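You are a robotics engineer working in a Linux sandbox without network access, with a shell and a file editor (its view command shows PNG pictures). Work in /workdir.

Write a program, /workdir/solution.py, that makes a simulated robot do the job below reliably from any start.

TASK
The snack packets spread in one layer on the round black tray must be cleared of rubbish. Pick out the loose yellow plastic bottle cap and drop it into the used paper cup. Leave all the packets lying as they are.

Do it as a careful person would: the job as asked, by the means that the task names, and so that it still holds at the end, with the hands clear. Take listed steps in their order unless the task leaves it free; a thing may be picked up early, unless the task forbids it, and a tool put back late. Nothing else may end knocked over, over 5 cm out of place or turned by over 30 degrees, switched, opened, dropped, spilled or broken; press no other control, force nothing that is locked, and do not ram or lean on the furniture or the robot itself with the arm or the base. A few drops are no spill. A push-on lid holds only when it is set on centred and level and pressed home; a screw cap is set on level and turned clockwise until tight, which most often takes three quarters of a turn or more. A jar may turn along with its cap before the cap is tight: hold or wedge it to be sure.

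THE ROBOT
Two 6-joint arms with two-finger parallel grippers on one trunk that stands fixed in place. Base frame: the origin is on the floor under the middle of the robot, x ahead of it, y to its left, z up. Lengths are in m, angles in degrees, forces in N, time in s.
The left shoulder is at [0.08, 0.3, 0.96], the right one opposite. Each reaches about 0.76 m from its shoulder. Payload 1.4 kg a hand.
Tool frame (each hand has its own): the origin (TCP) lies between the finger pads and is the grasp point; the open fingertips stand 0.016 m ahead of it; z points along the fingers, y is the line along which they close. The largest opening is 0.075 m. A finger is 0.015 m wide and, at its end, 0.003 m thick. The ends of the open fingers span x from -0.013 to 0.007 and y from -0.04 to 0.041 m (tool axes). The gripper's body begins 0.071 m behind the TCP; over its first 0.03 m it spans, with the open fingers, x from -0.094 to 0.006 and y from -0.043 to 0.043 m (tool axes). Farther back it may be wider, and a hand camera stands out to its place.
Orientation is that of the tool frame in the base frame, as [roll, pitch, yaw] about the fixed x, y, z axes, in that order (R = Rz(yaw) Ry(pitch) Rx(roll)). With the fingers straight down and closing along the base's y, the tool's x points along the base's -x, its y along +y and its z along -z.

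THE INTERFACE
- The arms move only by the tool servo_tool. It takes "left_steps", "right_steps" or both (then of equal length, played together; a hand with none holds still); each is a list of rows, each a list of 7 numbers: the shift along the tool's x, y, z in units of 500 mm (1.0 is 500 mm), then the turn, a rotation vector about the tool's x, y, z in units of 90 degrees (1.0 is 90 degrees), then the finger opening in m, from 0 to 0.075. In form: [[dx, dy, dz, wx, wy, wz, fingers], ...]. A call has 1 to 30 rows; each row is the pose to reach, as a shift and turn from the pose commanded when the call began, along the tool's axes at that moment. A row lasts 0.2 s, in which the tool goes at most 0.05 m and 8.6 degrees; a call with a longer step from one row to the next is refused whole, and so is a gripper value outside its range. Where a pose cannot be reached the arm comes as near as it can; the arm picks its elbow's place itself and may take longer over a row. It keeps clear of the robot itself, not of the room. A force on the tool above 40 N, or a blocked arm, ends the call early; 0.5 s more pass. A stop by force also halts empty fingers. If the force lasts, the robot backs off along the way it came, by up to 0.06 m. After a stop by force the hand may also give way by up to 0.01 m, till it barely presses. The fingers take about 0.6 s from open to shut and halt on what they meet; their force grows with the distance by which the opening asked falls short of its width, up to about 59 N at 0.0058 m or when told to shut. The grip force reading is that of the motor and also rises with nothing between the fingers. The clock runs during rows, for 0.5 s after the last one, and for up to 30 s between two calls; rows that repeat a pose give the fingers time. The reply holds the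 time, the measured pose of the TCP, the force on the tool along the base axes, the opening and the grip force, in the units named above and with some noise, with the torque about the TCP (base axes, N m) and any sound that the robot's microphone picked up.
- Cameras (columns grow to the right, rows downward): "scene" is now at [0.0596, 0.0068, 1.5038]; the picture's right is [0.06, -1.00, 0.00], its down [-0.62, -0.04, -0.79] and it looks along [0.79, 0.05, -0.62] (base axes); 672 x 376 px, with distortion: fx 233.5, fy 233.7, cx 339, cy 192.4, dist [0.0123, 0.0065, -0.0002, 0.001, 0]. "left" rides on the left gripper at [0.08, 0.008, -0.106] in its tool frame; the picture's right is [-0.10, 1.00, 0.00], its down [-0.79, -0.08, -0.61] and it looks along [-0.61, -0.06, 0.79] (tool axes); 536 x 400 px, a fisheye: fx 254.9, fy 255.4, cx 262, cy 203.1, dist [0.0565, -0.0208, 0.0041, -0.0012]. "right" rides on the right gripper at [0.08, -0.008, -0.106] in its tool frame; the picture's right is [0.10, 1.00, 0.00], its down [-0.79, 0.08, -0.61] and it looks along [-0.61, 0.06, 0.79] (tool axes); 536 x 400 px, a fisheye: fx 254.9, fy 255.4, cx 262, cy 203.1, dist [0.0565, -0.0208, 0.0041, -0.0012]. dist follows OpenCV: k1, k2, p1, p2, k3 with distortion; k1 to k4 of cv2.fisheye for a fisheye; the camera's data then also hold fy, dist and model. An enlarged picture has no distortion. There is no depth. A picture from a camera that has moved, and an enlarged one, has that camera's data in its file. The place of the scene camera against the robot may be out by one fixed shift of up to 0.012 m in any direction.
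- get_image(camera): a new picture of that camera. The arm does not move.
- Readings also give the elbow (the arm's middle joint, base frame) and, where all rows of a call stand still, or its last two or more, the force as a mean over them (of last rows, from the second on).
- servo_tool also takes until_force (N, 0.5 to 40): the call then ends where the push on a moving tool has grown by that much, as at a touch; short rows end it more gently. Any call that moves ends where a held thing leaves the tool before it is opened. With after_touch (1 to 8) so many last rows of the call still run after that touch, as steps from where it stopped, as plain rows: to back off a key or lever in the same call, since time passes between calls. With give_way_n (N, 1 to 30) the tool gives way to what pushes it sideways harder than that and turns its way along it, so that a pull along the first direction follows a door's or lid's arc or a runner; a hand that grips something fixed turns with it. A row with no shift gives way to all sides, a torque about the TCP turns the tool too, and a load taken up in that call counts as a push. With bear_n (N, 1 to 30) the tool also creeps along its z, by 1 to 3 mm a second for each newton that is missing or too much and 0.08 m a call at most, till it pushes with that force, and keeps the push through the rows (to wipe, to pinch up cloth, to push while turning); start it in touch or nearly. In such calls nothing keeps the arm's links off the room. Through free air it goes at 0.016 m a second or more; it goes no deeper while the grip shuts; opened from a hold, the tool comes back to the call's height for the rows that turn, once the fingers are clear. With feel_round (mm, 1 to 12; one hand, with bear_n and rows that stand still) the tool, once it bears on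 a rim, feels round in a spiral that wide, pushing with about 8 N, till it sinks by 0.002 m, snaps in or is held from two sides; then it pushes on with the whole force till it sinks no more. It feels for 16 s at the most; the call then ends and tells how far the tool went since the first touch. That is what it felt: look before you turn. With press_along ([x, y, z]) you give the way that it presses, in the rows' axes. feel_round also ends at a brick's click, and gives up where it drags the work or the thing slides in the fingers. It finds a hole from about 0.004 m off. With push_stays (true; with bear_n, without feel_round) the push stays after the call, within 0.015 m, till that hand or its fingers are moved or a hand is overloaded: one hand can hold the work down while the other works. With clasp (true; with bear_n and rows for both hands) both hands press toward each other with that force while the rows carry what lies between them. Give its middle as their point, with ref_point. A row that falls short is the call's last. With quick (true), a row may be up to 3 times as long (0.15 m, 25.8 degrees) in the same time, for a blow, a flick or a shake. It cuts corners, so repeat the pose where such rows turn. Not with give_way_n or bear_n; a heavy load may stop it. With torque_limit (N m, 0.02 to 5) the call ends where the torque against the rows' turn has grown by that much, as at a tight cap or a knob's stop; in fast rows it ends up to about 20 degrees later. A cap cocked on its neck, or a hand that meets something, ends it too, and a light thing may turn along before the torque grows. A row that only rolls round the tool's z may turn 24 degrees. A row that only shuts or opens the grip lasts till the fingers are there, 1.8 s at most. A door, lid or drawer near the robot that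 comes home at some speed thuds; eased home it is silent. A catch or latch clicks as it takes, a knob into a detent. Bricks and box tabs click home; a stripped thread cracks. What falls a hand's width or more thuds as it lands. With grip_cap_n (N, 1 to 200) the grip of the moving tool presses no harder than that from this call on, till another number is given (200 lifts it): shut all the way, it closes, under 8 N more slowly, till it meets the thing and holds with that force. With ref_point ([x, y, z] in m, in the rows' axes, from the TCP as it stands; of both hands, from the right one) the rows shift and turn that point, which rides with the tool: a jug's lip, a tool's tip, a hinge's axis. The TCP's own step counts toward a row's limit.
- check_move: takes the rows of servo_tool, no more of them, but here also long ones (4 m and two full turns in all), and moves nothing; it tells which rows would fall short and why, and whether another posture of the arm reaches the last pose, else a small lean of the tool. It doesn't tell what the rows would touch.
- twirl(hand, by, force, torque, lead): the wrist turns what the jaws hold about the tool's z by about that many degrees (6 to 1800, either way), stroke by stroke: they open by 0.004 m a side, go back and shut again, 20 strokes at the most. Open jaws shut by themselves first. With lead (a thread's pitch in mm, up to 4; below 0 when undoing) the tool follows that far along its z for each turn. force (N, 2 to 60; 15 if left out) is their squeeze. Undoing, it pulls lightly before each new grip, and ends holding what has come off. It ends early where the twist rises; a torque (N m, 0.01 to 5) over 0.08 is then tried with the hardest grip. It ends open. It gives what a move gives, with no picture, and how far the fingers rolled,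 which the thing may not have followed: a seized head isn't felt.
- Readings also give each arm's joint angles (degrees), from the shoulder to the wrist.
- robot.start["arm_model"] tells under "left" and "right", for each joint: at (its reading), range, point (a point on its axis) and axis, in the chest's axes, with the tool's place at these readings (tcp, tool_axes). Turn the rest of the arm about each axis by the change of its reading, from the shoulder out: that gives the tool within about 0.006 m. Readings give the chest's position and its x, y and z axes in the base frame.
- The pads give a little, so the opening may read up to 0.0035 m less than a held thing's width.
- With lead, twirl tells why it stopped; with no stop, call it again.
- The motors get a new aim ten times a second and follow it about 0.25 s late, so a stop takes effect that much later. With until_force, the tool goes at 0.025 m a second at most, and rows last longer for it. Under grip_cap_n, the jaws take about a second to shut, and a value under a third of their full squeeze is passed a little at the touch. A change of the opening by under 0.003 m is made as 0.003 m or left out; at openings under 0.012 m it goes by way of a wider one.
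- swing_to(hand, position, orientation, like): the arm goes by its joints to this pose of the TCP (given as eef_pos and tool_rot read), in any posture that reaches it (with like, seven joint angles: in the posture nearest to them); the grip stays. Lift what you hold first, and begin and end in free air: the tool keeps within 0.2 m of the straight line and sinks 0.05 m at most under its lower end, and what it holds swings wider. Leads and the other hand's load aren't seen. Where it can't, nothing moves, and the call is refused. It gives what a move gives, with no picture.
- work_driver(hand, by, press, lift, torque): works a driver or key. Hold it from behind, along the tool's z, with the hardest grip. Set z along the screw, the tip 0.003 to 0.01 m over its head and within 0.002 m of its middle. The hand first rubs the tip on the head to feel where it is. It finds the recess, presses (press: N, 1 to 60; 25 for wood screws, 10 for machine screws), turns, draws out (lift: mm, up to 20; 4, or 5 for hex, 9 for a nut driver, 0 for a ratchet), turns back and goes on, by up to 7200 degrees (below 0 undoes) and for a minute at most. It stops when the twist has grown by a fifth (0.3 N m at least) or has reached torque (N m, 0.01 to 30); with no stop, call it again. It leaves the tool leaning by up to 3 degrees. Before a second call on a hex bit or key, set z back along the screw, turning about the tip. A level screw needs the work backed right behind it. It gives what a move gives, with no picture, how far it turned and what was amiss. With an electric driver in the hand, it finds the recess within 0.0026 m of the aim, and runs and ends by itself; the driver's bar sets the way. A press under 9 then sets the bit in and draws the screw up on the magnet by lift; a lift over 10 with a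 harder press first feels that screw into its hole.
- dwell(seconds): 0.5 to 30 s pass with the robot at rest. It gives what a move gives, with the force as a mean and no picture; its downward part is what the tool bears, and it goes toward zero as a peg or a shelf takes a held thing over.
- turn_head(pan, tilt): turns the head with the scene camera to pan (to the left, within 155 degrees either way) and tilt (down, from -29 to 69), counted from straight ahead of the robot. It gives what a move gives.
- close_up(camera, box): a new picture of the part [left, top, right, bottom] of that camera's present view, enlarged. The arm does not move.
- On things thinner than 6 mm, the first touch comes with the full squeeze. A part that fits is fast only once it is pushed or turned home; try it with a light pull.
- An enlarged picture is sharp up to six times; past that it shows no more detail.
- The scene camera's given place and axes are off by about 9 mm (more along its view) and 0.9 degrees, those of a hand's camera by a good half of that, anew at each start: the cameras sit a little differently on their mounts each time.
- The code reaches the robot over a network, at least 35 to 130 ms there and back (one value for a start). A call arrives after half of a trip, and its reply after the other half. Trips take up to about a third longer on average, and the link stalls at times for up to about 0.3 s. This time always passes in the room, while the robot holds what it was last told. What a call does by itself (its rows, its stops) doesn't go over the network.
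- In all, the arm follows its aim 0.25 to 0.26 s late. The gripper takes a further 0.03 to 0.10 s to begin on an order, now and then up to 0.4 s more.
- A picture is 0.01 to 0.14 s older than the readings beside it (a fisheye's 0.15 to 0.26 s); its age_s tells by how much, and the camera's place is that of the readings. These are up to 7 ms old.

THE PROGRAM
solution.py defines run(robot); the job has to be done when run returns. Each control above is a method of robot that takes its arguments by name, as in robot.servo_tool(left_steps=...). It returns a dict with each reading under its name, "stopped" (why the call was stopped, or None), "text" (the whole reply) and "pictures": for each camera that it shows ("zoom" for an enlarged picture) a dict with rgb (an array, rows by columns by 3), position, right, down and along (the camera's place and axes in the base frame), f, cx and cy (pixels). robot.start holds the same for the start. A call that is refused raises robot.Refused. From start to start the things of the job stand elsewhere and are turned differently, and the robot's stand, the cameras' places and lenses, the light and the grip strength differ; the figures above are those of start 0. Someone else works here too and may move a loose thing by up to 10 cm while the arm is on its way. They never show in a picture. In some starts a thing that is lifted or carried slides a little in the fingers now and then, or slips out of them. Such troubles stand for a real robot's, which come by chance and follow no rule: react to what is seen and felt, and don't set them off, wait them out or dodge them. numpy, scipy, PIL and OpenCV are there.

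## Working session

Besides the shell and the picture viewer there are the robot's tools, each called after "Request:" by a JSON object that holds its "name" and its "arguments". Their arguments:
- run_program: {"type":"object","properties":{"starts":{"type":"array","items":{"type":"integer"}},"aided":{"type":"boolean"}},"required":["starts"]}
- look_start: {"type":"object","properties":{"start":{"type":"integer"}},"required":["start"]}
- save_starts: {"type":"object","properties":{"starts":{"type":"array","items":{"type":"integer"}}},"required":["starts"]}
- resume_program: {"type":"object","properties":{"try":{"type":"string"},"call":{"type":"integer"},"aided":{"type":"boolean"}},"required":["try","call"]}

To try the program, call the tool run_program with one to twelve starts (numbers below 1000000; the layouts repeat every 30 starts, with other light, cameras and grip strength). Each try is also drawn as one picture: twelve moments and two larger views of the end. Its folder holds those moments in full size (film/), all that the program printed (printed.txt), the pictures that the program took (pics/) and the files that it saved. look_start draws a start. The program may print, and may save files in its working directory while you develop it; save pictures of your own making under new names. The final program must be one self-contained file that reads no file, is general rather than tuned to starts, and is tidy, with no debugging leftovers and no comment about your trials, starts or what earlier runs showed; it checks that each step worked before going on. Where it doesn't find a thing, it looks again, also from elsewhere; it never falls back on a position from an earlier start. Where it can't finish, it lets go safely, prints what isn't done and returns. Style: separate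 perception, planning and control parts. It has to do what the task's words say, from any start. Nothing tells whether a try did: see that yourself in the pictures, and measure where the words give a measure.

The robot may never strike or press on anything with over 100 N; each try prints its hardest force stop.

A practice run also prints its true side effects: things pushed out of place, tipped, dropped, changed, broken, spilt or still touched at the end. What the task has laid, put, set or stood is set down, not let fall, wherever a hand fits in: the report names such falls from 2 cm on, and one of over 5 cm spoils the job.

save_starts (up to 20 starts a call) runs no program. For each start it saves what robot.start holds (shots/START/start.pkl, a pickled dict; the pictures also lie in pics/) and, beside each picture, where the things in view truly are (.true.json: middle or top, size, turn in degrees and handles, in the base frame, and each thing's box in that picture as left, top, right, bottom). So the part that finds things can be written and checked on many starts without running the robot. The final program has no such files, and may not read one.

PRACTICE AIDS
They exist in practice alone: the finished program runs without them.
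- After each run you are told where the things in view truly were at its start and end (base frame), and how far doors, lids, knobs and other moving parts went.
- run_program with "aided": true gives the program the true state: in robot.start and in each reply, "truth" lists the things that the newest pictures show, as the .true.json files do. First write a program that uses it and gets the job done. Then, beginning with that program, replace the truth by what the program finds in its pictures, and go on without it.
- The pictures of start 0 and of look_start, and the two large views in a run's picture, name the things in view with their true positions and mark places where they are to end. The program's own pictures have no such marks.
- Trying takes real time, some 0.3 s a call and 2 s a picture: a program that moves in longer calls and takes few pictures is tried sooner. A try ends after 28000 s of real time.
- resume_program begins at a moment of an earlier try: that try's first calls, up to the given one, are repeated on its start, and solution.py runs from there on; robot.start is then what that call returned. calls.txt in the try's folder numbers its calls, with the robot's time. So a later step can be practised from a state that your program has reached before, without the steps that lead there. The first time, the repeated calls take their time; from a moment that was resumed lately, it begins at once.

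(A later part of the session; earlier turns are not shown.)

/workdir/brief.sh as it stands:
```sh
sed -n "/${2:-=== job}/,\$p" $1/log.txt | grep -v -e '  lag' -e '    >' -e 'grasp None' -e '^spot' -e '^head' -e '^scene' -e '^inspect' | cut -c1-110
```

Request:
{"name": "run_program", "arguments": {"starts": [33,34,35,39,40,41], "aided": true}}

```text
start 33: the program ran to its end; ended at 114 s after 100 calls; force stops 0; side effects: none; picture: runs/020_start33/film.png
truly, at the start (base frame, m): lid middle [0.69, 0.15, 0.921], turned 0.0 degrees; used paper cup middle [0.67, -0.15, 0.967], turned 0.0 degrees; peanut packet middle [0.691, 0.238, 0.928], turned 90.0 degrees; peanut packet middle [0.691, 0.045, 0.928], turned 90.0 degrees; bean packet middle [0.818, 0.172, 0.928], turned 1.0 degrees; tumbler middle [0.67, 0.45, 0.956], turned 0.0 degrees; kitchen scale tare button middle [0.614, 0.595, 0.929], slid to -0.0 (shut 0.0, open 0.002); round tray middle [0.733, 0.14, 0.922], turned 0.0 degrees; top counter drawer middle [0.775, 0.47, 0.778], slid to 0.0 (shut 0.0, open 0.475)
truly, at the end (base frame, m): used paper cup middle [0.671, -0.15, 0.967], turned -1.0 degrees; peanut packet middle [0.691, 0.238, 0.928], turned 90.0 degrees; peanut packet middle [0.691, 0.045, 0.928], turned 90.0 degrees; bean packet middle [0.819, 0.172, 0.928], turned 1.0 degrees; tumbler middle [0.67, 0.45, 0.956], turned 0.0 degrees; round tray middle [0.733, 0.14, 0.922], turned 0.0 degrees
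truly, parts that move: kitchen scale tare button slides from 0 (shut) to 2 (open) mm: -0 at the start, -0 to -0 on the way, -0 at the end; top counter drawer slides from 0 (shut) to 475 (open) mm: 0 at the start, 0 to 0 on the way, 0 at the end; second counter drawer slides from 0 (shut) to 475 (open) mm: 0 at the start, 0 to 0 on the way, 0 at the end; spray bottle trigger turns from 0 (shut) to 20 (open) degrees: -0 at the start, -0 to -0 on the way, -0 at the end
The cap is in the cup.

start 34: the program ran to its end; ended at 228 s after 233 calls; force stops 0; side effects: none; picture: runs/020_start34/film.png
truly, at the start (base frame, m): lid middle [0.69, 0.15, 0.921], turned 0.0 degrees; used paper cup middle [0.67, -0.15, 0.967], turned 0.0 degrees; peanut packet middle [0.691, 0.238, 0.928], turned 90.0 degrees; peanut packet middle [0.691, 0.045, 0.928], turned 90.0 degrees; bean packet middle [0.818, 0.172, 0.928], turned 1.0 degrees; tumbler middle [0.67, 0.45, 0.956], turned 0.0 degrees; kitchen scale tare button middle [0.614, 0.595, 0.929], slid to -0.0 (shut 0.0, open 0.002); round tray middle [0.733, 0.14, 0.922], turned 0.0 degrees; top counter drawer middle [0.775, 0.47, 0.778], slid to 0.0 (shut 0.0, open 0.475)
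truly, at the end (base frame, m): lid middle [0.618, 0.062, 0.921], turned -142.0 degrees; used paper cup middle [0.67, -0.15, 0.967], turned 0.0 degrees; peanut packet middle [0.692, 0.237, 0.928], turned 90.0 degrees; peanut packet middle [0.694, 0.044, 0.927]; bean packet middle [0.819, 0.172, 0.928], turned 1.0 degrees; tumbler middle [0.67, 0.45, 0.956], turned 0.0 degrees; round tray middle [0.734, 0.14, 0.922], turned 0.0 degrees
truly, parts that move: kitchen scale tare button slides from 0 (shut) to 2 (open) mm: -0 at the start, -0 to -0 on the way, -0 at the end; top counter drawer slides from 0 (shut) to 475 (open) mm: 0 at the start, 0 to 0 on the way, 0 at the end; second counter drawer slides from 0 (shut) to 475 (open) mm: 0 at the start, 0 to 0 on the way, 0 at the end
Not done too many attempts went wrong

start 35: the program ran to its end; ended at 199 s after 211 calls; force stops 0; side effects: none; picture: runs/020_start35/film.png
truly, at the start (base frame, m): lid middle [0.69, 0.15, 0.921], turned 0.0 degrees; used paper cup middle [0.67, -0.15, 0.967], turned 0.0 degrees; peanut packet middle [0.691, 0.238, 0.928], turned 90.0 degrees; peanut packet middle [0.691, 0.045, 0.928], turned 90.0 degrees; bean packet middle [0.818, 0.172, 0.928], turned 1.0 degrees; tumbler middle [0.67, 0.45, 0.956], turned 0.0 degrees; kitchen scale tare button middle [0.614, 0.595, 0.929], slid to -0.0 (shut 0.0, open 0.002); round tray middle [0.733, 0.14, 0.922], turned 0.0 degrees; top counter drawer middle [0.775, 0.47, 0.778], slid to 0.0 (shut 0.0, open 0.475)
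truly, at the end (base frame, m): lid middle [0.609, 0.088, 0.921], turned -26.0 degrees; used paper cup middle [0.67, -0.15, 0.967], turned 0.0 degrees; peanut packet middle [0.691, 0.238, 0.928], turned 90.0 degrees; peanut packet middle [0.692, 0.045, 0.927]; bean packet middle [0.818, 0.172, 0.928], turned 1.0 degrees; tumbler middle [0.67, 0.45, 0.956], turned 0.0 degrees; kitchen scale tare button middle [0.614, 0.595, 0.929], slid to -0.0 (shut 0.0, open 0.002); round tray middle [0.733, 0.14, 0.922], turned 0.0 degrees
truly, parts that move: kitchen scale tare button slides from 0 (shut) to 2 (open) mm: -0 at the start, -0 to -0 on the way, -0 at the end; top counter drawer slides from 0 (shut) to 475 (open) mm: 0 at the start, 0 to 0 on the way, 0 at the end; second counter drawer slides from 0 (shut) to 475 (open) mm: 0 at the start, 0 to 0 on the way, 0 at the end
Not done too many attempts went wrong

start 39: the program ran to its end; ended at 111 s after 99 calls; force stops 0; side effects: none; picture: runs/020_start39/film.png
truly, at the start (base frame, m): lid middle [0.69, 0.15, 0.921], turned 0.0 degrees; used paper cup middle [0.67, -0.15, 0.967], turned 0.0 degrees; peanut packet middle [0.691, 0.238, 0.928], turned 90.0 degrees; peanut packet middle [0.691, 0.045, 0.928], turned 90.0 degrees; bean packet middle [0.818, 0.172, 0.928], turned 1.0 degrees; tumbler middle [0.67, 0.45, 0.956], turned 0.0 degrees; kitchen scale tare button middle [0.614, 0.595, 0.929], slid to -0.0 (shut 0.0, open 0.002); round tray middle [0.733, 0.14, 0.922], turned 0.0 degrees; top counter drawer middle [0.775, 0.47, 0.778], slid to 0.0 (shut 0.0, open 0.475)
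truly, at the end (base frame, m): lid middle [0.677, -0.155, 0.923], turned -10.0 degrees; used paper cup middle [0.671, -0.151, 0.967], turned -1.0 degrees; peanut packet middle [0.694, 0.237, 0.928], turned 90.0 degrees; peanut packet middle [0.693, 0.045, 0.928], turned 90.0 degrees; bean packet middle [0.821, 0.171, 0.928], turned 1.0 degrees; tumbler middle [0.67, 0.45, 0.956], turned 0.0 degrees; round tray middle [0.735, 0.14, 0.922], turned 0.0 degrees
truly, parts that move: kitchen scale tare button slides from 0 (shut) to 2 (open) mm: -0 at the start, -0 to -0 on the way, -0 at the end; top counter drawer slides from 0 (shut) to 475 (open) mm: 0 at the start, 0 to 0 on the way, 0 at the end; second counter drawer slides from 0 (shut) to 475 (open) mm: 0 at the start, 0 to 0 on the way, 0 at the end; spray bottle trigger turns from 0 (shut) to 20 (open) degrees: -0 at the start, -0 to -0 on the way, -0 at the end
The cap is in the cup.

start 40: the program ran to its end; ended at 167 s after 143 calls; force stops 0; side effects: none; picture: runs/020_start40/film.png
truly, at the start (base frame, m): lid middle [0.69, 0.15, 0.921], turned 0.0 degrees; used paper cup middle [0.67, -0.15, 0.967], turned 0.0 degrees; peanut packet middle [0.691, 0.238, 0.928], turned 90.0 degrees; peanut packet middle [0.691, 0.045, 0.928], turned 90.0 degrees; bean packet middle [0.818, 0.172, 0.928], turned 1.0 degrees; tumbler middle [0.67, 0.45, 0.956], turned 0.0 degrees; kitchen scale tare button middle [0.614, 0.595, 0.929], slid to -0.0 (shut 0.0, open 0.002); round tray middle [0.733, 0.14, 0.922], turned 0.0 degrees; top counter drawer middle [0.775, 0.47, 0.778], slid to 0.0 (shut 0.0, open 0.475)
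truly, at the end (base frame, m): lid middle [0.642, 0.061, 0.931], turned -13.0 degrees; used paper cup middle [0.67, -0.15, 0.967], turned 0.0 degrees; peanut packet middle [0.691, 0.238, 0.928], turned 90.0 degrees; peanut packet middle [0.691, 0.045, 0.926]; bean packet middle [0.818, 0.172, 0.928], turned 1.0 degrees; tumbler middle [0.67, 0.45, 0.956], turned 0.0 degrees; round tray middle [0.733, 0.14, 0.922], turned 0.0 degrees
truly, parts that move: kitchen scale tare button slides from 0 (shut) to 2 (open) mm: -0 at the start, -0 to -0 on the way, -0 at the end; top counter drawer slides from 0 (shut) to 475 (open) mm: 0 at the start, 0 to 0 on the way, 0 at the end; second counter drawer slides from 0 (shut) to 475 (open) mm: 0 at the start, 0 to 0 on the way, 0 at the end
Not done the cup is out of reach

start 41: the program ran to its end; ended at 263 s after 247 calls; force stops 0; side effects: none; picture: runs/020_start41/film.png
truly, at the start (base frame, m): lid middle [0.69, 0.15, 0.921], turned 0.0 degrees; used paper cup middle [0.67, -0.15, 0.967], turned 0.0 degrees; peanut packet middle [0.691, 0.238, 0.928], turned 90.0 degrees; peanut packet middle [0.691, 0.045, 0.928], turned 90.0 degrees; bean packet middle [0.818, 0.172, 0.928], turned 1.0 degrees; tumbler middle [0.67, 0.45, 0.956], turned 0.0 degrees; kitchen scale tare button middle [0.614, 0.595, 0.929], slid to -0.0 (shut 0.0, open 0.002); round tray middle [0.733, 0.14, 0.922], turned 0.0 degrees; top counter drawer middle [0.775, 0.47, 0.778], slid to 0.0 (shut 0.0, open 0.475)
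truly, at the end (base frame, m): lid middle [0.669, -0.038, 0.93], turned -24.0 degrees; used paper cup middle [0.67, -0.154, 0.968], turned 2.0 degrees; peanut packet middle [0.695, 0.221, 0.928], turned 98.0 degrees; peanut packet middle [0.722, 0.03, 0.927]; bean packet middle [0.83, 0.175, 0.928], turned 9.0 degrees; tumbler middle [0.67, 0.45, 0.956], turned 0.0 degrees; kitchen scale tare button middle [0.614, 0.595, 0.929], slid to -0.0 (shut 0.0, open 0.002); round tray middle [0.75, 0.13, 0.922], turned 8.0 degrees
truly, parts that move: kitchen scale tare button slides from 0 (shut) to 2 (open) mm: -0 at the start, -0 to -0 on the way, -0 at the end; top counter drawer slides from 0 (shut) to 475 (open) mm: 0 at the start, 0 to 0 on the way, 0 at the end; second counter drawer slides from 0 (shut) to 475 (open) mm: 0 at the start, 0 to 0 on the way, 0 at the end; counter cupboard door turns from 0 (shut) to 94 (open) degrees: 0 at the start, 0 to 0 on the way, 0 at the end
Not done too many attempts went wrong
```

```bash
cd /workdir; for d in runs/020_*; do echo $d; head -1 $d/log.txt; grep -A1 -m1 'Starting' $d/log.txt | cut -c1-120;  sh brief.sh $d 'Starting' | head -12; done
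```

```text
runs/020_start33
MODE ('slip', (0.66, 0.06, 1.01), 58)
Starting afresh: the cap has slipped out of the fingers.
    > 49.5 l [0.5904, -0.0882, 1.1022] F [3.1, -1.7, -0.5] 0.0 10.1   [([0.631, 0.025, 0.939], 173)]
Starting afresh: the cap has slipped out of the fingers.
cap [0.6286 0.0258 0.9301] [-3.8  7.9 -0.2] [-82.6  36.7 114.1] (0.76, 0.64)
bias [-24.3877   0.2625  18.7728] tray [ 0.079   0.1124 -0.004 ]
  grasp (35, 55.5, 0.006, 0.066, 4.8, -9.0)
cap [0.63   0.0287 0.9294] [-4.3  8.5 -0.1] [-40.8   8.1  67.4] (0.65, 0.61)
  grasp (35, 47.0, 0.006, 0.066, 26.8, -12.2)
cap [0.6329 0.0304 0.93  ] [-4.3  8.5 -0.1] [-20.6   0.5  32.5] (0.67, 0.57)
  grasp (35, 47.4, 0.006, 0.066, 25.6, -12.0)
cap [0.6351 0.0297 0.9304] [-4.3  8.5 -0.1] [-2.7 -0.4  1.6] (0.72, 0.52)
cap None
cap None
cup [ 0.6824 -0.1478  0.9082] 0.95
runs/020_start34
MODE ('slip', (0.66, 0.06, 1.01), 58)
Starting afresh: the cap has slipped out of the fingers.
    > 49.5 l [0.594, -0.09, 1.1129] F [4.7, -2.8, 0.6] 0.0 14.6   [([0.617, 0.063, 0.921], 180)]
Starting afresh: the cap has slipped out of the fingers.
cap [0.62   0.0619 0.9233] [ 2.2  0.9 -0. ] [-59.2  32.6 133.3] (0.79, 0.54)
bias [-3.0249  0.4523  3.6297] tray [ 0.112   0.0746 -0.004 ]
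  grasp (10, 38.8, 0.0, 0.066, 38.0, -1.6)
cap None
Starting afresh: the cap is no longer where it was.
cap [0.6201 0.0619 0.9235] [2.1 1.1 0.1] [-62.9  32.  137.1] (0.72, 0.51)
bias [-0.0486 -0.0145  0.1767] tray [ 0.1119  0.0761 -0.004 ]
  grasp (10, 39.0, 0.0, 0.066, 37.4, -2.6)
cap [0.6187 0.0608 0.9215] [ 1.7  0.7 -0.2] [-27.1  16.3  67.6] (0.67, 0.5)
  grasp (10, 38.2, 0.0, 0.066, 39.2, -2.7)
cap None
runs/020_start35
MODE ('slip', (0.66, 0.06, 1.01), 58)
Starting afresh: the cap has slipped out of the fingers.
    > 49.1 l [0.5862, -0.085, 1.1128] F [4.0, -2.6, 1.2] 0.0 15.1   [([0.609, 0.088, 0.921], 180)]
Starting afresh: the cap has slipped out of the fingers.
cap [0.6098 0.0862 0.9186] [0.5 1.6 0. ] [-49.4  27.1 133.4] (0.81, 0.54)
bias [-3.8711 -4.7583  2.8119] tray [ 0.1213  0.049  -0.004 ]
  grasp (35, 39.5, 0.0, 0.066, 34.8, 6.5)
cap [0.6092 0.0872 0.9163] [-1.8  8.  -0.1] [-35.8   9.3  62.6] (0.65, 0.51)
  grasp (35, 45.2, 0.0, 0.066, 21.1, 3.9)
cap None
Starting afresh: the cap is no longer where it was.
cap [0.6106 0.0856 0.918 ] [-0.1  1.4 -0.5] [-53.6  21.9 136.3] (0.85, 0.54)
bias [ 1.4321 -1.668   1.7185] tray [ 0.1228  0.0487 -0.004 ]
  grasp (35, 39.0, 0.0, 0.066, 36.0, 6.7)
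cap [0.6093 0.0875 0.9165] [-1.8  7.6 -0.4] [-34.4   8.4  61.6] (0.67, 0.51)
runs/020_start39
MODE ('slip', (0.66, 0.06, 1.01), 58)
Starting afresh: the cap has slipped out of the fingers.
    > 49.8 l [0.5963, -0.0898, 1.1117] F [3.8, -2.4, 0.0] 0.0 8.6   [([0.661, 0.132, 0.921], 180)]
Starting afresh: the cap has slipped out of the fingers.
cap [0.6658 0.1226 0.9276] [-1.9 -0.6 -0. ] [-85.1  30.9 135.2] (0.71, 0.64)
bias [-5.2063 -5.5708  2.3415] tray [ 0.076   0.0069 -0.004 ]
  grasp (0, 40.5, 0.0, 0.066, 37.2, 10.2)
cap [0.6665 0.1251 0.9266] [-1.9 -0.6 -0. ] [-28.3   5.3  61.2] (0.74, 0.63)
  grasp (0, 40.5, 0.0, 0.066, 37.2, 10.1)
cap [0.6662 0.1271 0.9248] [-1.9 -0.6 -0. ] [-13.3   1.1  31.7] (0.76, 0.62)
  grasp (0, 40.3, 0.0, 0.066, 37.9, 10.1)
cap [0.6661 0.1279 0.9246] [-1.9 -0.6 -0. ] [ 1.3 -2.2  0.3] (0.82, 0.6)
cap [0.6325 0.1355 0.9885] [-1.8  0.3  0. ] [0.7 0.2 0.9] (0.74, 0.59)
cap [ 0.619  -0.1117  1.0729] [-23.  -45.3 -18.9] [-0.6  1.2  1.1] (0.63, 0.58)
cup [ 0.667  -0.1555  0.9284] 0.98
runs/020_start40
MODE ('slip', (0.66, 0.06, 1.01), 58)
Starting afresh: the cap has slipped out of the fingers.
    > 50.0 l [0.5965, -0.0919, 1.1082] F [4.5, -2.2, 0.7] 0.0 11.7   [([0.654, 0.06, 0.942], 17)]
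Starting afresh: the cap has slipped out of the fingers.
cap [0.6588 0.0613 0.9367] [  1.7 -16.9  -0. ] [-77.5  45.8 190.3] (0.89, 0.64)
bias [ 35.4535   6.0015 -29.6441] tray [ 0.1116  0.0797 -0.056 ]
  grasp (0, 45.9, 0.0, 0.066, 71.5, 27.2)
cap [0.6582 0.0572 0.9369] [  1.9 -16.6  -0.1] [-8.1 19.  68.8] (0.92, 0.64)
  grasp (0, 46.0, 0.0, 0.066, 71.3, 27.0)
cap [0.6573 0.0563 0.9371] [  1.9 -16.6  -0.1] [-1.5  9.4 31.3] (0.9, 0.64)
  grasp (0, 46.0, 0.0, 0.066, 71.4, 27.0)
cap [0.6436 0.0592 0.9335] [  1.9 -16.6  -0.1] [11.5 -2.  -7. ] (0.56, 0.6)
Starting afresh: the cap is no longer where it was.
cap [0.6577 0.0592 0.9304] [ -2.  -23.7   4.3] [-24.   42.8 142.1] (0.86, 0.61)
bias [-26.89     0.4018  22.3215] tray [ 0.0834  0.0772 -0.027 ]
runs/020_start41
MODE ('slip', (0.66, 0.06, 1.01), 58)
Starting afresh: the cap has slipped out of the fingers.
    > 50.2 l [0.5925, -0.0901, 1.1118] F [2.9, -2.3, -0.2] 0.0 11.5   [([0.661, 0.061, 0.94], 22)]
Starting afresh: the cap has slipped out of the fingers.
cap [0.6689 0.0558 0.9413] [ -3.7 -22.4  -0.7] [-55.   40.5 173.9] (0.88, 0.6)
bias [ 45.8472   0.2397 -34.7318] tray [ 0.1119  0.0815 -0.0604]
  grasp (0, 48.2, 0.0, 0.066, 73.7, 33.3)
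cap [0.6684 0.0575 0.9415] [ -2.7 -23.1  -1. ] [-0.8  7.2 67. ] (0.89, 0.61)
  grasp (0, 48.0, 0.0, 0.066, 74.1, 32.5)
cap [0.6671 0.0574 0.9409] [ -2.7 -23.1  -1. ] [-0.7  5.  26.1] (0.92, 0.62)
  grasp (0, 47.8, 0.0, 0.066, 74.7, 32.5)
cap [0.6667 0.0586 0.9401] [ -2.7 -23.1  -1. ] [ 3.5 -0.4  3.7] (0.94, 0.61)
cap None
cap None
cup [ 0.683  -0.1708  0.8853] 0.02
```

```bash
cd /workdir && cat build.sh mode.sh brief.sh && wc -l dev/p*.py && cat dev/p0.py dev/p1.py
```

```text
cd /workdir
if [ "$1" = final ]; then cat dev/p[0-4].py | grep -v '#DBG' > solution.py; else cat dev/p[0-4].py $1 dev/wrap.py > solution.py; fi
python3 -c "import ast;ast.parse(open('solution.py').read())"
cd /workdir; (cat dev/exp4.py; echo "MODE = $1") > dev/_m.py; sh build.sh dev/_m.py
sed -n "/${2:-=== job}/,\$p" $1/log.txt | grep -v -e '  lag' -e '    >' -e 'grasp None' -e '^spot' -e '^head' -e '^scene' -e '^inspect' | cut -c1-110
  146 dev/p0.py
  272 dev/p1.py
  227 dev/p2.py
  130 dev/p3.py
  320 dev/p4.py
 1095 total
"""Pick the yellow bottle cap off the snack tray and drop it into the paper cup.

The head camera finds the tray, the packets, the cap and the cup. The arm's
readings are too coarse for a cap this low, so the hand's camera, set true by
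its own fingertips, guides the last centimetres to the cap and to the cup.

Parts: geometry, perception, planning, control, the job.
Lengths are in metres and angles in degrees, in the base frame unless noted.
"""
from contextlib import suppress
from dataclasses import dataclass
from itertools import product

import cv2
import numpy as np
from scipy.ndimage import map_coordinates
from scipy.optimize import least_squares, minimize
from scipy.spatial.transform import Rotation

UP = np.array([0.0, 0.0, 1.0])

# The things. The place of each is the middle of its underside.
CAP_RADIUS, CAP_HEIGHT = 0.020, 0.015
CAP_PROFILE = [(CAP_RADIUS, 0.0), (CAP_RADIUS, 0.013), (0.0185, CAP_HEIGHT)]
CAP_MIDDLE = CAP_HEIGHT / 2 * UP
GLARE_SINE = 0.33  # seen from a lower angle than this, the cap's top glares white
TRAY_RADIUS, TRAY_HEIGHT, TRAY_FLOOR, TRAY_WALL = 0.175, 0.024, 0.004, 0.014
PACKET_HEIGHT = 0.029
CUP_HEIGHT, CUP_RIM, CUP_TOP, CUP_FOOT = 0.113, 0.045, 0.0425, 0.029
CUP_MOUTH = CUP_HEIGHT * UP
CUP_SLEEVE, CUP_STRIPE = (0.024, 0.0895), (0.046, 0.067)

# The hand, in its tool frame. TIP lies midway between the fingers' lower front corners.
TIP = np.array([0.005, 0.0, 0.016])
TIP_OUTSET = 0.0016
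BODY = np.array(list(product((0.006, -0.094), (-0.043, 0.043), (-0.071, -0.101))))
FULL_OPENING, NARROW_OPENING = 0.075, 0.014
GRIP_FORCE = 15.0
ARM_GIVE = 0.016  # the soft arm stays this far behind its aim under a few newtons
ATTEMPTS = 8


class Failed(Exception):
    """The job cannot be finished."""


class Interrupted(Exception):
    """A step did not work, and may be tried again."""


# ------------------------------------------------------------------ geometry

def unit(v):
    v = np.asarray(v, float)
    return v / np.linalg.norm(v, axis=-1, keepdims=True)


def level(heading):
    """The level unit vector with this heading."""
    return np.array([np.cos(np.radians(heading)), np.sin(np.radians(heading)), 0.0])


def turn(vector):
    """The rotation matrix of a rotation vector."""
    return Rotation.from_rotvec(vector, degrees=True).as_matrix()


def turn_vector(matrix):
    return Rotation.from_matrix(matrix).as_rotvec(degrees=True)


def hand_axes(heading, lean, roll=0.0):
    """Tool axes with the fingers leaning from straight down toward a heading.

    Without roll they close along a level line and the camera hangs below them.
    """
    return Rotation.from_euler("ZYZ", [heading, 180.0 - lean, roll], degrees=True).as_matrix()


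def rings(profile, count=60):
    """Points round an upright body, from its (radius, height) pairs."""
    a = np.linspace(0.0, 2.0 * np.pi, count, endpoint=False)
    return np.vstack([np.c_[r * np.cos(a), r * np.sin(a), np.full(count, h)] for r, h in profile])


@dataclass
class Pose:
    place: np.ndarray
    axes: np.ndarray

    @classmethod
    def with_point(cls, local, place, axes):
        """The pose with these axes that brings its point `local` to `place`."""
        return cls(place - axes @ local, axes)

    def point(self, local):
        return self.place + np.asarray(local) @ self.axes.T

    def local(self, point):
        return (point - self.place) @ self.axes

    def shifted(self, by):
        return Pose(self.place + by, self.axes)


class View:
    """A picture with its camera's model; `shift` corrects the camera's place, in its own axes."""

    def __init__(self, picture, shift=(0.0, 0.0, 0.0)):
        self.rgb = np.asarray(picture["rgb"], np.float32)
        self.height, self.width = self.rgb.shape[:2]
        self.axes = np.array([picture["right"], picture["down"], picture["along"]], float)
        self.place = np.asarray(picture["position"], float) + np.asarray(shift) @ self.axes
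        self.f = picture["f"]
        self.matrix = np.array([[self.f, 0.0, picture["cx"]],
                                [0.0, picture.get("fy", self.f), picture["cy"]], [0.0, 0.0, 1.0]])
        self.dist = np.array(picture.get("dist", np.zeros(5)), float)
        self.lens = cv2.fisheye if picture.get("model") == "fisheye" else cv2

    def project(self, points):
        points = np.asarray(points, float)
        local = ((points - self.place) @ self.axes.T).reshape(-1, 1, 3)
        local[..., 2] = np.maximum(local[..., 2], 1e-3)
        pixels = self.lens.projectPoints(local, np.zeros(3), np.zeros(3), self.matrix, self.dist)[0]
        return np.clip(pixels, -1e4, 1e4).reshape(points.shape[:-1] + (2,))

    def rays(self, pixels):
        pixels = np.asarray(pixels, float)
        flat = self.lens.undistortPoints(pixels.reshape(-1, 1, 2), self.matrix, self.dist)[:, 0]
        return unit(np.c_[flat, np.ones(len(flat))] @ self.axes).reshape(pixels.shape[:-1] + (3,))

    def at_height(self, pixel, z):
        ray = self.rays(pixel)
        return self.place + ray * (z - self.place[2]) / min(ray[2], -1e-3)

    def shows(self, points, border=0):
        pixels = self.project(points)
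        return bool(np.all((pixels > border) & (pixels < (self.width - border, self.height - border))))

    def from_above(self, xs, ys, z):
        """The picture laid flat on the plane at height z; rows follow xs and columns ys."""
        x, y = np.meshgrid(xs, ys, indexing="ij")
        pixels = self.project(np.dstack([x, y, np.full(x.shape, z)])).astype(np.float32)
        return cv2.remap(self.rgb, pixels, None, cv2.INTER_LINEAR, borderMode=cv2.BORDER_REPLICATE)


# ---------------------------------------------------------------- perception

def blur(image, sigma):
    return cv2.GaussianBlur(image, (0, 0), sigma)


def sample(image, pixels):
    return map_coordinates(image, [pixels[..., 1], pixels[..., 0]], order=1, mode="nearest")


def blobs(mask, least):
    """The pixels (column, row) of each patch of the mask that has at least `least` of them."""
    mask = cv2.morphologyEx(mask.astype(np.uint8), cv2.MORPH_OPEN, np.ones((3, 3), np.uint8))
    count, labels, stats, _ = cv2.connectedComponentsWithStats(mask)
    return [np.argwhere(labels == k)[:, ::-1] for k in range(1, count)
            if stats[k, cv2.CC_STAT_AREA] >= least]


def yellowness(rgb):
    r, g, b = np.moveaxis(rgb, -1, 0)
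    return (np.minimum(r, g) - b) / (np.maximum(r, g) + 20.0)


def outline(view, points, count=72):
    """The points on the outline of a convex body, with its outward normals in the picture."""
    pixels = view.project(points)
    hull = cv2.convexHull(pixels.astype(np.float32), returnPoints=False)[:, 0]
    hull = np.append(hull, hull[0])
    along = np.r_[0.0, np.cumsum(np.linalg.norm(np.diff(pixels[hull], axis=0), axis=1))]
    stops = np.linspace(0.0, along[-1], count, endpoint=False)
    picked = np.column_stack([np.interp(stops, along, column) for column in points[hull].T])
    pixels = view.project(picked)
    tangents = unit(np.roll(pixels, -1, axis=0) - np.roll(pixels, 1, axis=0) + 1e-9)
    return picked, np.c_[tangents[:, 1], -tangents[:, 0]]


def find_edges(view, inside, pixels, normals, reach):
    """The sharpest change of colour along each normal where the `inside` map falls."""
    steps = np.arange(-reach - 3, reach + 4)
    lines = pixels[:, None] + normals[:, None] * steps[:, None]
    colours = np.dstack([sample(view.rgb[..., k], lines) for k in range(3)])
    change = np.linalg.norm(np.gradient(colours, axis=1), axis=2)
    values = sample(inside, lines)
    fall = values[:, :-6] - values[:, 6:]
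    best = np.argmax(np.sqrt(change[:, 3:-3]) * fall, axis=1)
    rows = np.arange(len(pixels))
    near = best[:, None] + 3 + np.arange(-2, 3)
    weights = change[rows[:, None], near] ** 2 + 1e-9
    offsets = (steps[near] * weights).sum(axis=1) / weights.sum(axis=1)
    return pixels + normals * offsets[:, None], fall[rows, best] > 0.06


def fit_cap(view, yellow, pose, reach, may_tilt):
    """Fit the cap's outline to the edges of the yellow; gives its pose and the share that fits."""
    eye = unit(pose.local(view.place))
    for reach in (reach, reach // 2 + 2, 3):
        points, normals = outline(view, pose.point(rings(CAP_PROFILE)))
        edges, found = find_edges(view, yellow, view.project(points), normals, reach)
        local = pose.local(points)
        far_top = (local[:, 2] > CAP_HEIGHT / 2) & (local[:, :2] @ eye[:2] < -0.002)
        used = ~far_top | (eye[2] > GLARE_SINE)

        def moved(x):
            tilt = turn([x[3], x[4], 0.0]) if may_tilt and eye[2] > GLARE_SINE else np.eye(3)
            return Pose(pose.place + x[:3] / 1000.0, tilt @ pose.axes)

        def misses(x):
            return ((view.project(moved(x).point(local)) - edges) * normals).sum(axis=1)[used & found]

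        x = least_squares(lambda x: np.r_[misses(x), 0.01 * x[:3], 0.1 * x[3:]],
                          np.zeros(5), loss="cauchy", f_scale=reach / 4.0, max_nfev=30).x
        share = np.sum(np.abs(misses(x)) < 1.5) / used.sum()
        pose = moved(x)
    return pose, share


def ring_scores(flat, radius):
    """How well a dark disc of this radius, in cells, fits at each cell of a flattened picture."""
    gx, gy = np.gradient(np.log(blur(flat.max(axis=2), 1.2) + 10.0))
    strength = np.hypot(gx, gy) + 0.04
    half = int(radius) + 3
    i, j = np.mgrid[-half:half + 1, -half:half + 1]
    distance = np.hypot(i, j) + 1e-9
    ring = np.exp(-(distance - radius) ** 2) * (i > -0.6 * distance)  # wall and shadow blur the near side
    ring /= ring.sum() * distance
    return cv2.filter2D(gx / strength, -1, ring * i) + cv2.filter2D(gy / strength, -1, ring * j)


def find_tray(view, heights, near=(0.75, 0.0), span=0.7, cell=0.005):
    """The tray's place, on the counter height among `heights` that suits its size, or None."""
    middle = np.mean(heights) + TRAY_HEIGHT
    xs, ys = (centre + np.arange(-span, span, cell) for centre in near[:2])
    flat = view.from_above(xs, ys, middle)
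    best, place = 0.3, None
    for height in heights:
        scale = (view.place[2] - height - TRAY_HEIGHT) / (view.place[2] - middle)
        scores = ring_scores(flat, TRAY_RADIUS / scale / cell)
        if scores.max() > best:
            row, column = np.unravel_index(scores.argmax(), scores.shape)
            rim = view.place + ([xs[row], ys[column], middle] - view.place) * scale
            best, place = scores.max(), rim - TRAY_HEIGHT * UP
    return place


def find_packets(view, tray, cap):
    """The outlines, as polygons in x and y, of the packets on the tray."""
    cell = 0.002
    xs, ys = (centre + np.arange(-TRAY_RADIUS, TRAY_RADIUS, cell) for centre in tray[:2])
    z = tray[2] + TRAY_FLOOR + PACKET_HEIGHT / 2
    flat = view.from_above(xs, ys, z)
    x, y = np.meshgrid(xs, ys, indexing="ij")
    spot = view.at_height(view.project(cap + CAP_HEIGHT / 2 * UP), z)
    free = ((np.hypot(x - tray[0], y - tray[1]) < TRAY_RADIUS - TRAY_WALL)
            & (np.hypot(x - spot[0], y - spot[1]) > CAP_RADIUS + 0.009))
    bright = flat.max(axis=2)
    coloured = (bright - flat.min(axis=2)) / (bright + 20.0) > 0.3
    mask = free & (coloured | (bright > 1.6 * np.median(bright[free]) + 40.0))
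    return [cv2.convexHull(np.float32(np.c_[xs[cells[:, 1]], ys[cells[:, 0]]]))[:, 0]
            for cells in blobs(mask, 0.0008 / cell ** 2)]


def cap_tint(view, yellow, pose):
    """How yellow the wall of a supposed cap is; 0 if print shows on its top."""
    eye = unit(pose.local(view.place))
    wall = rings([(CAP_RADIUS, CAP_HEIGHT / 2)])
    wall = wall[wall[:, :2] @ unit(eye[:2]) > CAP_RADIUS / 2]
    top = rings([(part * CAP_RADIUS, CAP_HEIGHT) for part in (0.25, 0.5, 0.75)])
    if eye[2] > 0.5 and np.percentile(sample(yellow, view.project(pose.point(top))), 15) < 0.12:
        return 0.0
    return np.median(sample(yellow, view.project(pose.point(wall))))


def cap_guesses(view, yellow, near, radius):
    """Rough places of the cap, from yellow patches; the width of a patch gives its distance."""
    distance = np.linalg.norm(near.place - view.place)
    least = 0.5 * (view.f * CAP_RADIUS / (distance + radius)) ** 2
    axis = near.axes[:, 2]
    guesses = [near.place] if view.shows(near.place) else []
    for threshold in (0.22, 0.32, 0.42, 0.5, 0.57, 0.64):
        for pixels in blobs(yellow > threshold, least):
            hull = cv2.convexHull(pixels.astype(np.float32))
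            if len(pixels) < 0.6 * cv2.contourArea(hull):
                continue
            sight, rays = view.rays(pixels.mean(axis=0)), view.rays(hull[:, 0])
            side = unit(np.cross(sight, axis))
            away = np.cross(axis, side)
            length = 2.0 * CAP_RADIUS / np.ptp(rays @ side)
            centred = view.place + length * sight - CAP_HEIGHT / 2 * axis
            upward = np.cross(side, sight)  # under a glaring top, only the lower edge is to be trusted
            rise = length * (rays @ upward).min() - (centred - CAP_RADIUS * away - view.place) @ upward
            for place in (centred, centred + rise * upward):
                if (np.linalg.norm(place - near.place) < radius + 0.15 * distance
                        and all(np.linalg.norm(place - other) > 0.003 for other in guesses)):
                    guesses.append(place)
    return guesses


def find_cap(view, near, radius, may_tilt=False):
    """The pose of the cap, a deep yellow disc within `radius` of the pose `near`, or None."""
    yellow = yellowness(blur(view.rgb, 1.0))
    best, cap = 1.6, None
    for place in cap_guesses(view, yellow, near, radius):
        reach = int(np.clip(0.24 * CAP_RADIUS * view.f / np.linalg.norm(place - view.place), 3, 20))
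        pose, share = fit_cap(view, yellow, Pose(place, near.axes), reach, may_tilt)
        tint = cap_tint(view, yellow, pose)
        score = share + 2.0 * tint - 0.003 * np.linalg.norm(turn_vector(pose.axes @ near.axes.T))
        if share > 0.55 and score > best and np.linalg.norm(pose.place - near.place) < radius:
            best, cap = score, pose
            cap.dbg = (round(share, 2), round(float(tint), 2))  #DBG
    return cap


def tanness(rgb):
    """From -1 to 1: how much each pixel looks like the cup's card sleeve."""
    r, g, b = np.moveaxis(rgb, -1, 0)
    warmth = (r - b) / (r + 20.0)
    hue = (g - b) / np.maximum(r - b, 1.0)
    return np.clip(np.minimum(warmth - 0.3, 0.27 - np.abs(hue - 0.54)) / 0.06, -1.0, 1.0)


def cup_bands(origin, rays):
    """Which rays, in the cup's own frame, meet its sleeve, its dark stripe and its white top."""
    slope = (CUP_TOP - CUP_FOOT) / CUP_HEIGHT
    radius = CUP_FOOT + slope * origin[2]
    a = rays[:, 0] ** 2 + rays[:, 1] ** 2 - (slope * rays[:, 2]) ** 2
    b = rays[:, :2] @ origin[:2] - radius * slope * rays[:, 2]
    root = b * b - a * (origin[:2] @ origin[:2] - radius ** 2)
    distance = (-b - np.sqrt(np.maximum(root, 0.0))) / np.maximum(a, 1e-9)
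    z = np.where((root > 0.0) & (distance > 0.0), origin[2] + distance * rays[:, 2], -1.0)
    stripe = (z > CUP_STRIPE[0]) & (z < CUP_STRIPE[1])
    sleeve = (z > CUP_SLEEVE[0]) & (z < CUP_SLEEVE[1]) & ~stripe
    return sleeve, stripe, (z > CUP_SLEEVE[1]) & (z < CUP_HEIGHT)


def fit_cup(view, guess, spans, axes=np.eye(3)):
    """Slide the cup's model over the picture within `spans`; gives its place and the match, 0 to 1."""
    size = view.f * CUP_HEIGHT / np.linalg.norm(guess + CUP_HEIGHT / 2 * UP - view.place)
    stride = int(np.clip(size / 40, 1, 6))
    pixels = np.mgrid[0:view.width:stride, 0:view.height:stride].reshape(2, -1).T
    pixels = pixels[np.linalg.norm(pixels - view.project(guess + CUP_HEIGHT / 2 * UP), axis=1) < size]
    if len(pixels) < 50:
        return guess, 0.0
    colours = blur(view.rgb, 0.4 * stride)[pixels[:, 1], pixels[:, 0]]
    rays, tan, light = view.rays(pixels) @ axes, tanness(colours), colours.mean(axis=1)
    spans = np.asarray(spans)

    def bands(x):
        return cup_bands((view.place - guess - CUP_MOUTH - x * spans) @ axes + CUP_MOUTH, rays)

    def cost(x):
        return -tan[bands(x)[0]].sum()

    start = np.array(min(product(*(np.linspace(-1, 1, 7) if s else [0.0] for s in spans)), key=cost))
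    x = minimize(cost, start, method="Nelder-Mead", options={
        "initial_simplex": np.vstack([start - 0.08, start + 0.25 * np.eye(3)]), "maxfev": 250}).x
    sleeve, stripe, top = bands(x)
    if sleeve.sum() < 30 or top.sum() < 10:
        return guess, 0.0
    match = np.mean(tan[sleeve] > 0) * np.mean((tan[top] < 0) & (light[top] > 0.7 * np.median(light[sleeve])))
    if stripe.sum() > 0.2 * sleeve.sum():
        match *= min(1.0, 1.5 * np.mean(light[stripe] < 0.7 * np.median(light[sleeve])))
    return guess + x * spans, match


def find_cup(view, counter):
    """The place of the paper cup on a counter of this height, seen from above, or None."""
    guesses = []
    for pixels in blobs(tanness(blur(view.rgb, 0.8)) > 0.0, 1e-4 * view.f ** 2):
        guess = view.at_height(pixels.mean(axis=0), counter + CUP_HEIGHT / 2) - CUP_HEIGHT / 2 * UP
        if 0.35 < guess[0] < 1.2 and abs(guess[1]) < 0.9:
            guesses.append(guess)
    fits = [fit_cup(view, guess, (0.04, 0.03, 0.0)) for guess in guesses]
    place, match = max(fits, key=lambda fit: fit[1], default=(None, 0.0))
    return place if match > 0.5 else None


def shows_cap_in_cup(view, cup):
    """Whether a view down into the cup shows a disc of the cap's size, yellower than all round it."""
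    sight = cup + CAP_HEIGHT * UP - view.place
    radius = view.f * CAP_RADIUS / np.linalg.norm(sight)
    yellow = blur(yellowness(blur(view.rgb, 1.5)), 0.2 * radius)
    grid = np.mgrid[-2.0:2.01:0.1, -2.0:2.01:0.1].reshape(2, -1).T
    spots = view.project(view.place + sight) + radius * grid[np.linalg.norm(grid, axis=1) <= 2.0]
    surround = sample(yellow, spots[:, None] + rings([(1.6 * radius, 0.0)], 24)[:, :2])
    print("in cup", (sample(yellow, spots) - np.percentile(surround, 80, axis=1)).max())  #DBG
    return bool((sample(yellow, spots) - np.percentile(surround, 80, axis=1)).max() > 0.1)


def find_camera_shift(pictures, openings, hand):
    """How far a hand's camera is from its stated place, from two pictures of the fingers.

    The hand stands still and only the opening differs, so what is darker in one
    picture than in the other is a finger. Gives None if the tips are not clear.
    """
    views = [View(picture) for picture in pictures]
    greys = [blur(view.rgb.mean(axis=2), 1.0) + 5.0 for view in views]
    tips, seen = [], []
    for view, own, other, opening in zip(views, greys, greys[::-1], openings):
        ends = [pixels[pixels[:, 1] <= pixels[:, 1].min() + 2].mean(axis=0) - (0.0, 1.5)
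                for pixels in blobs(own / other < 0.65 * np.median(own / other), 300)]
        if len(ends) < 2:
            return None
        for side in (-1, 1):
            tips.append(hand.point(TIP + (0.0, side * (opening / 2 + TIP_OUTSET), 0.0)))
            expected = view.project(tips[-1])
            seen.append(min(ends, key=lambda end: np.linalg.norm(end - expected)))
    tips, view = np.array(tips), views[0]
    fit = least_squares(lambda x: (view.project(tips - x @ view.axes / 1000.0) - seen).ravel(), np.zeros(3))
    print("shift", fit.x.round(1), fit.fun.round(1))  #DBG
    return fit.x / 1000.0 if np.abs(fit.fun).max() < 0.007 * view.f else None
```

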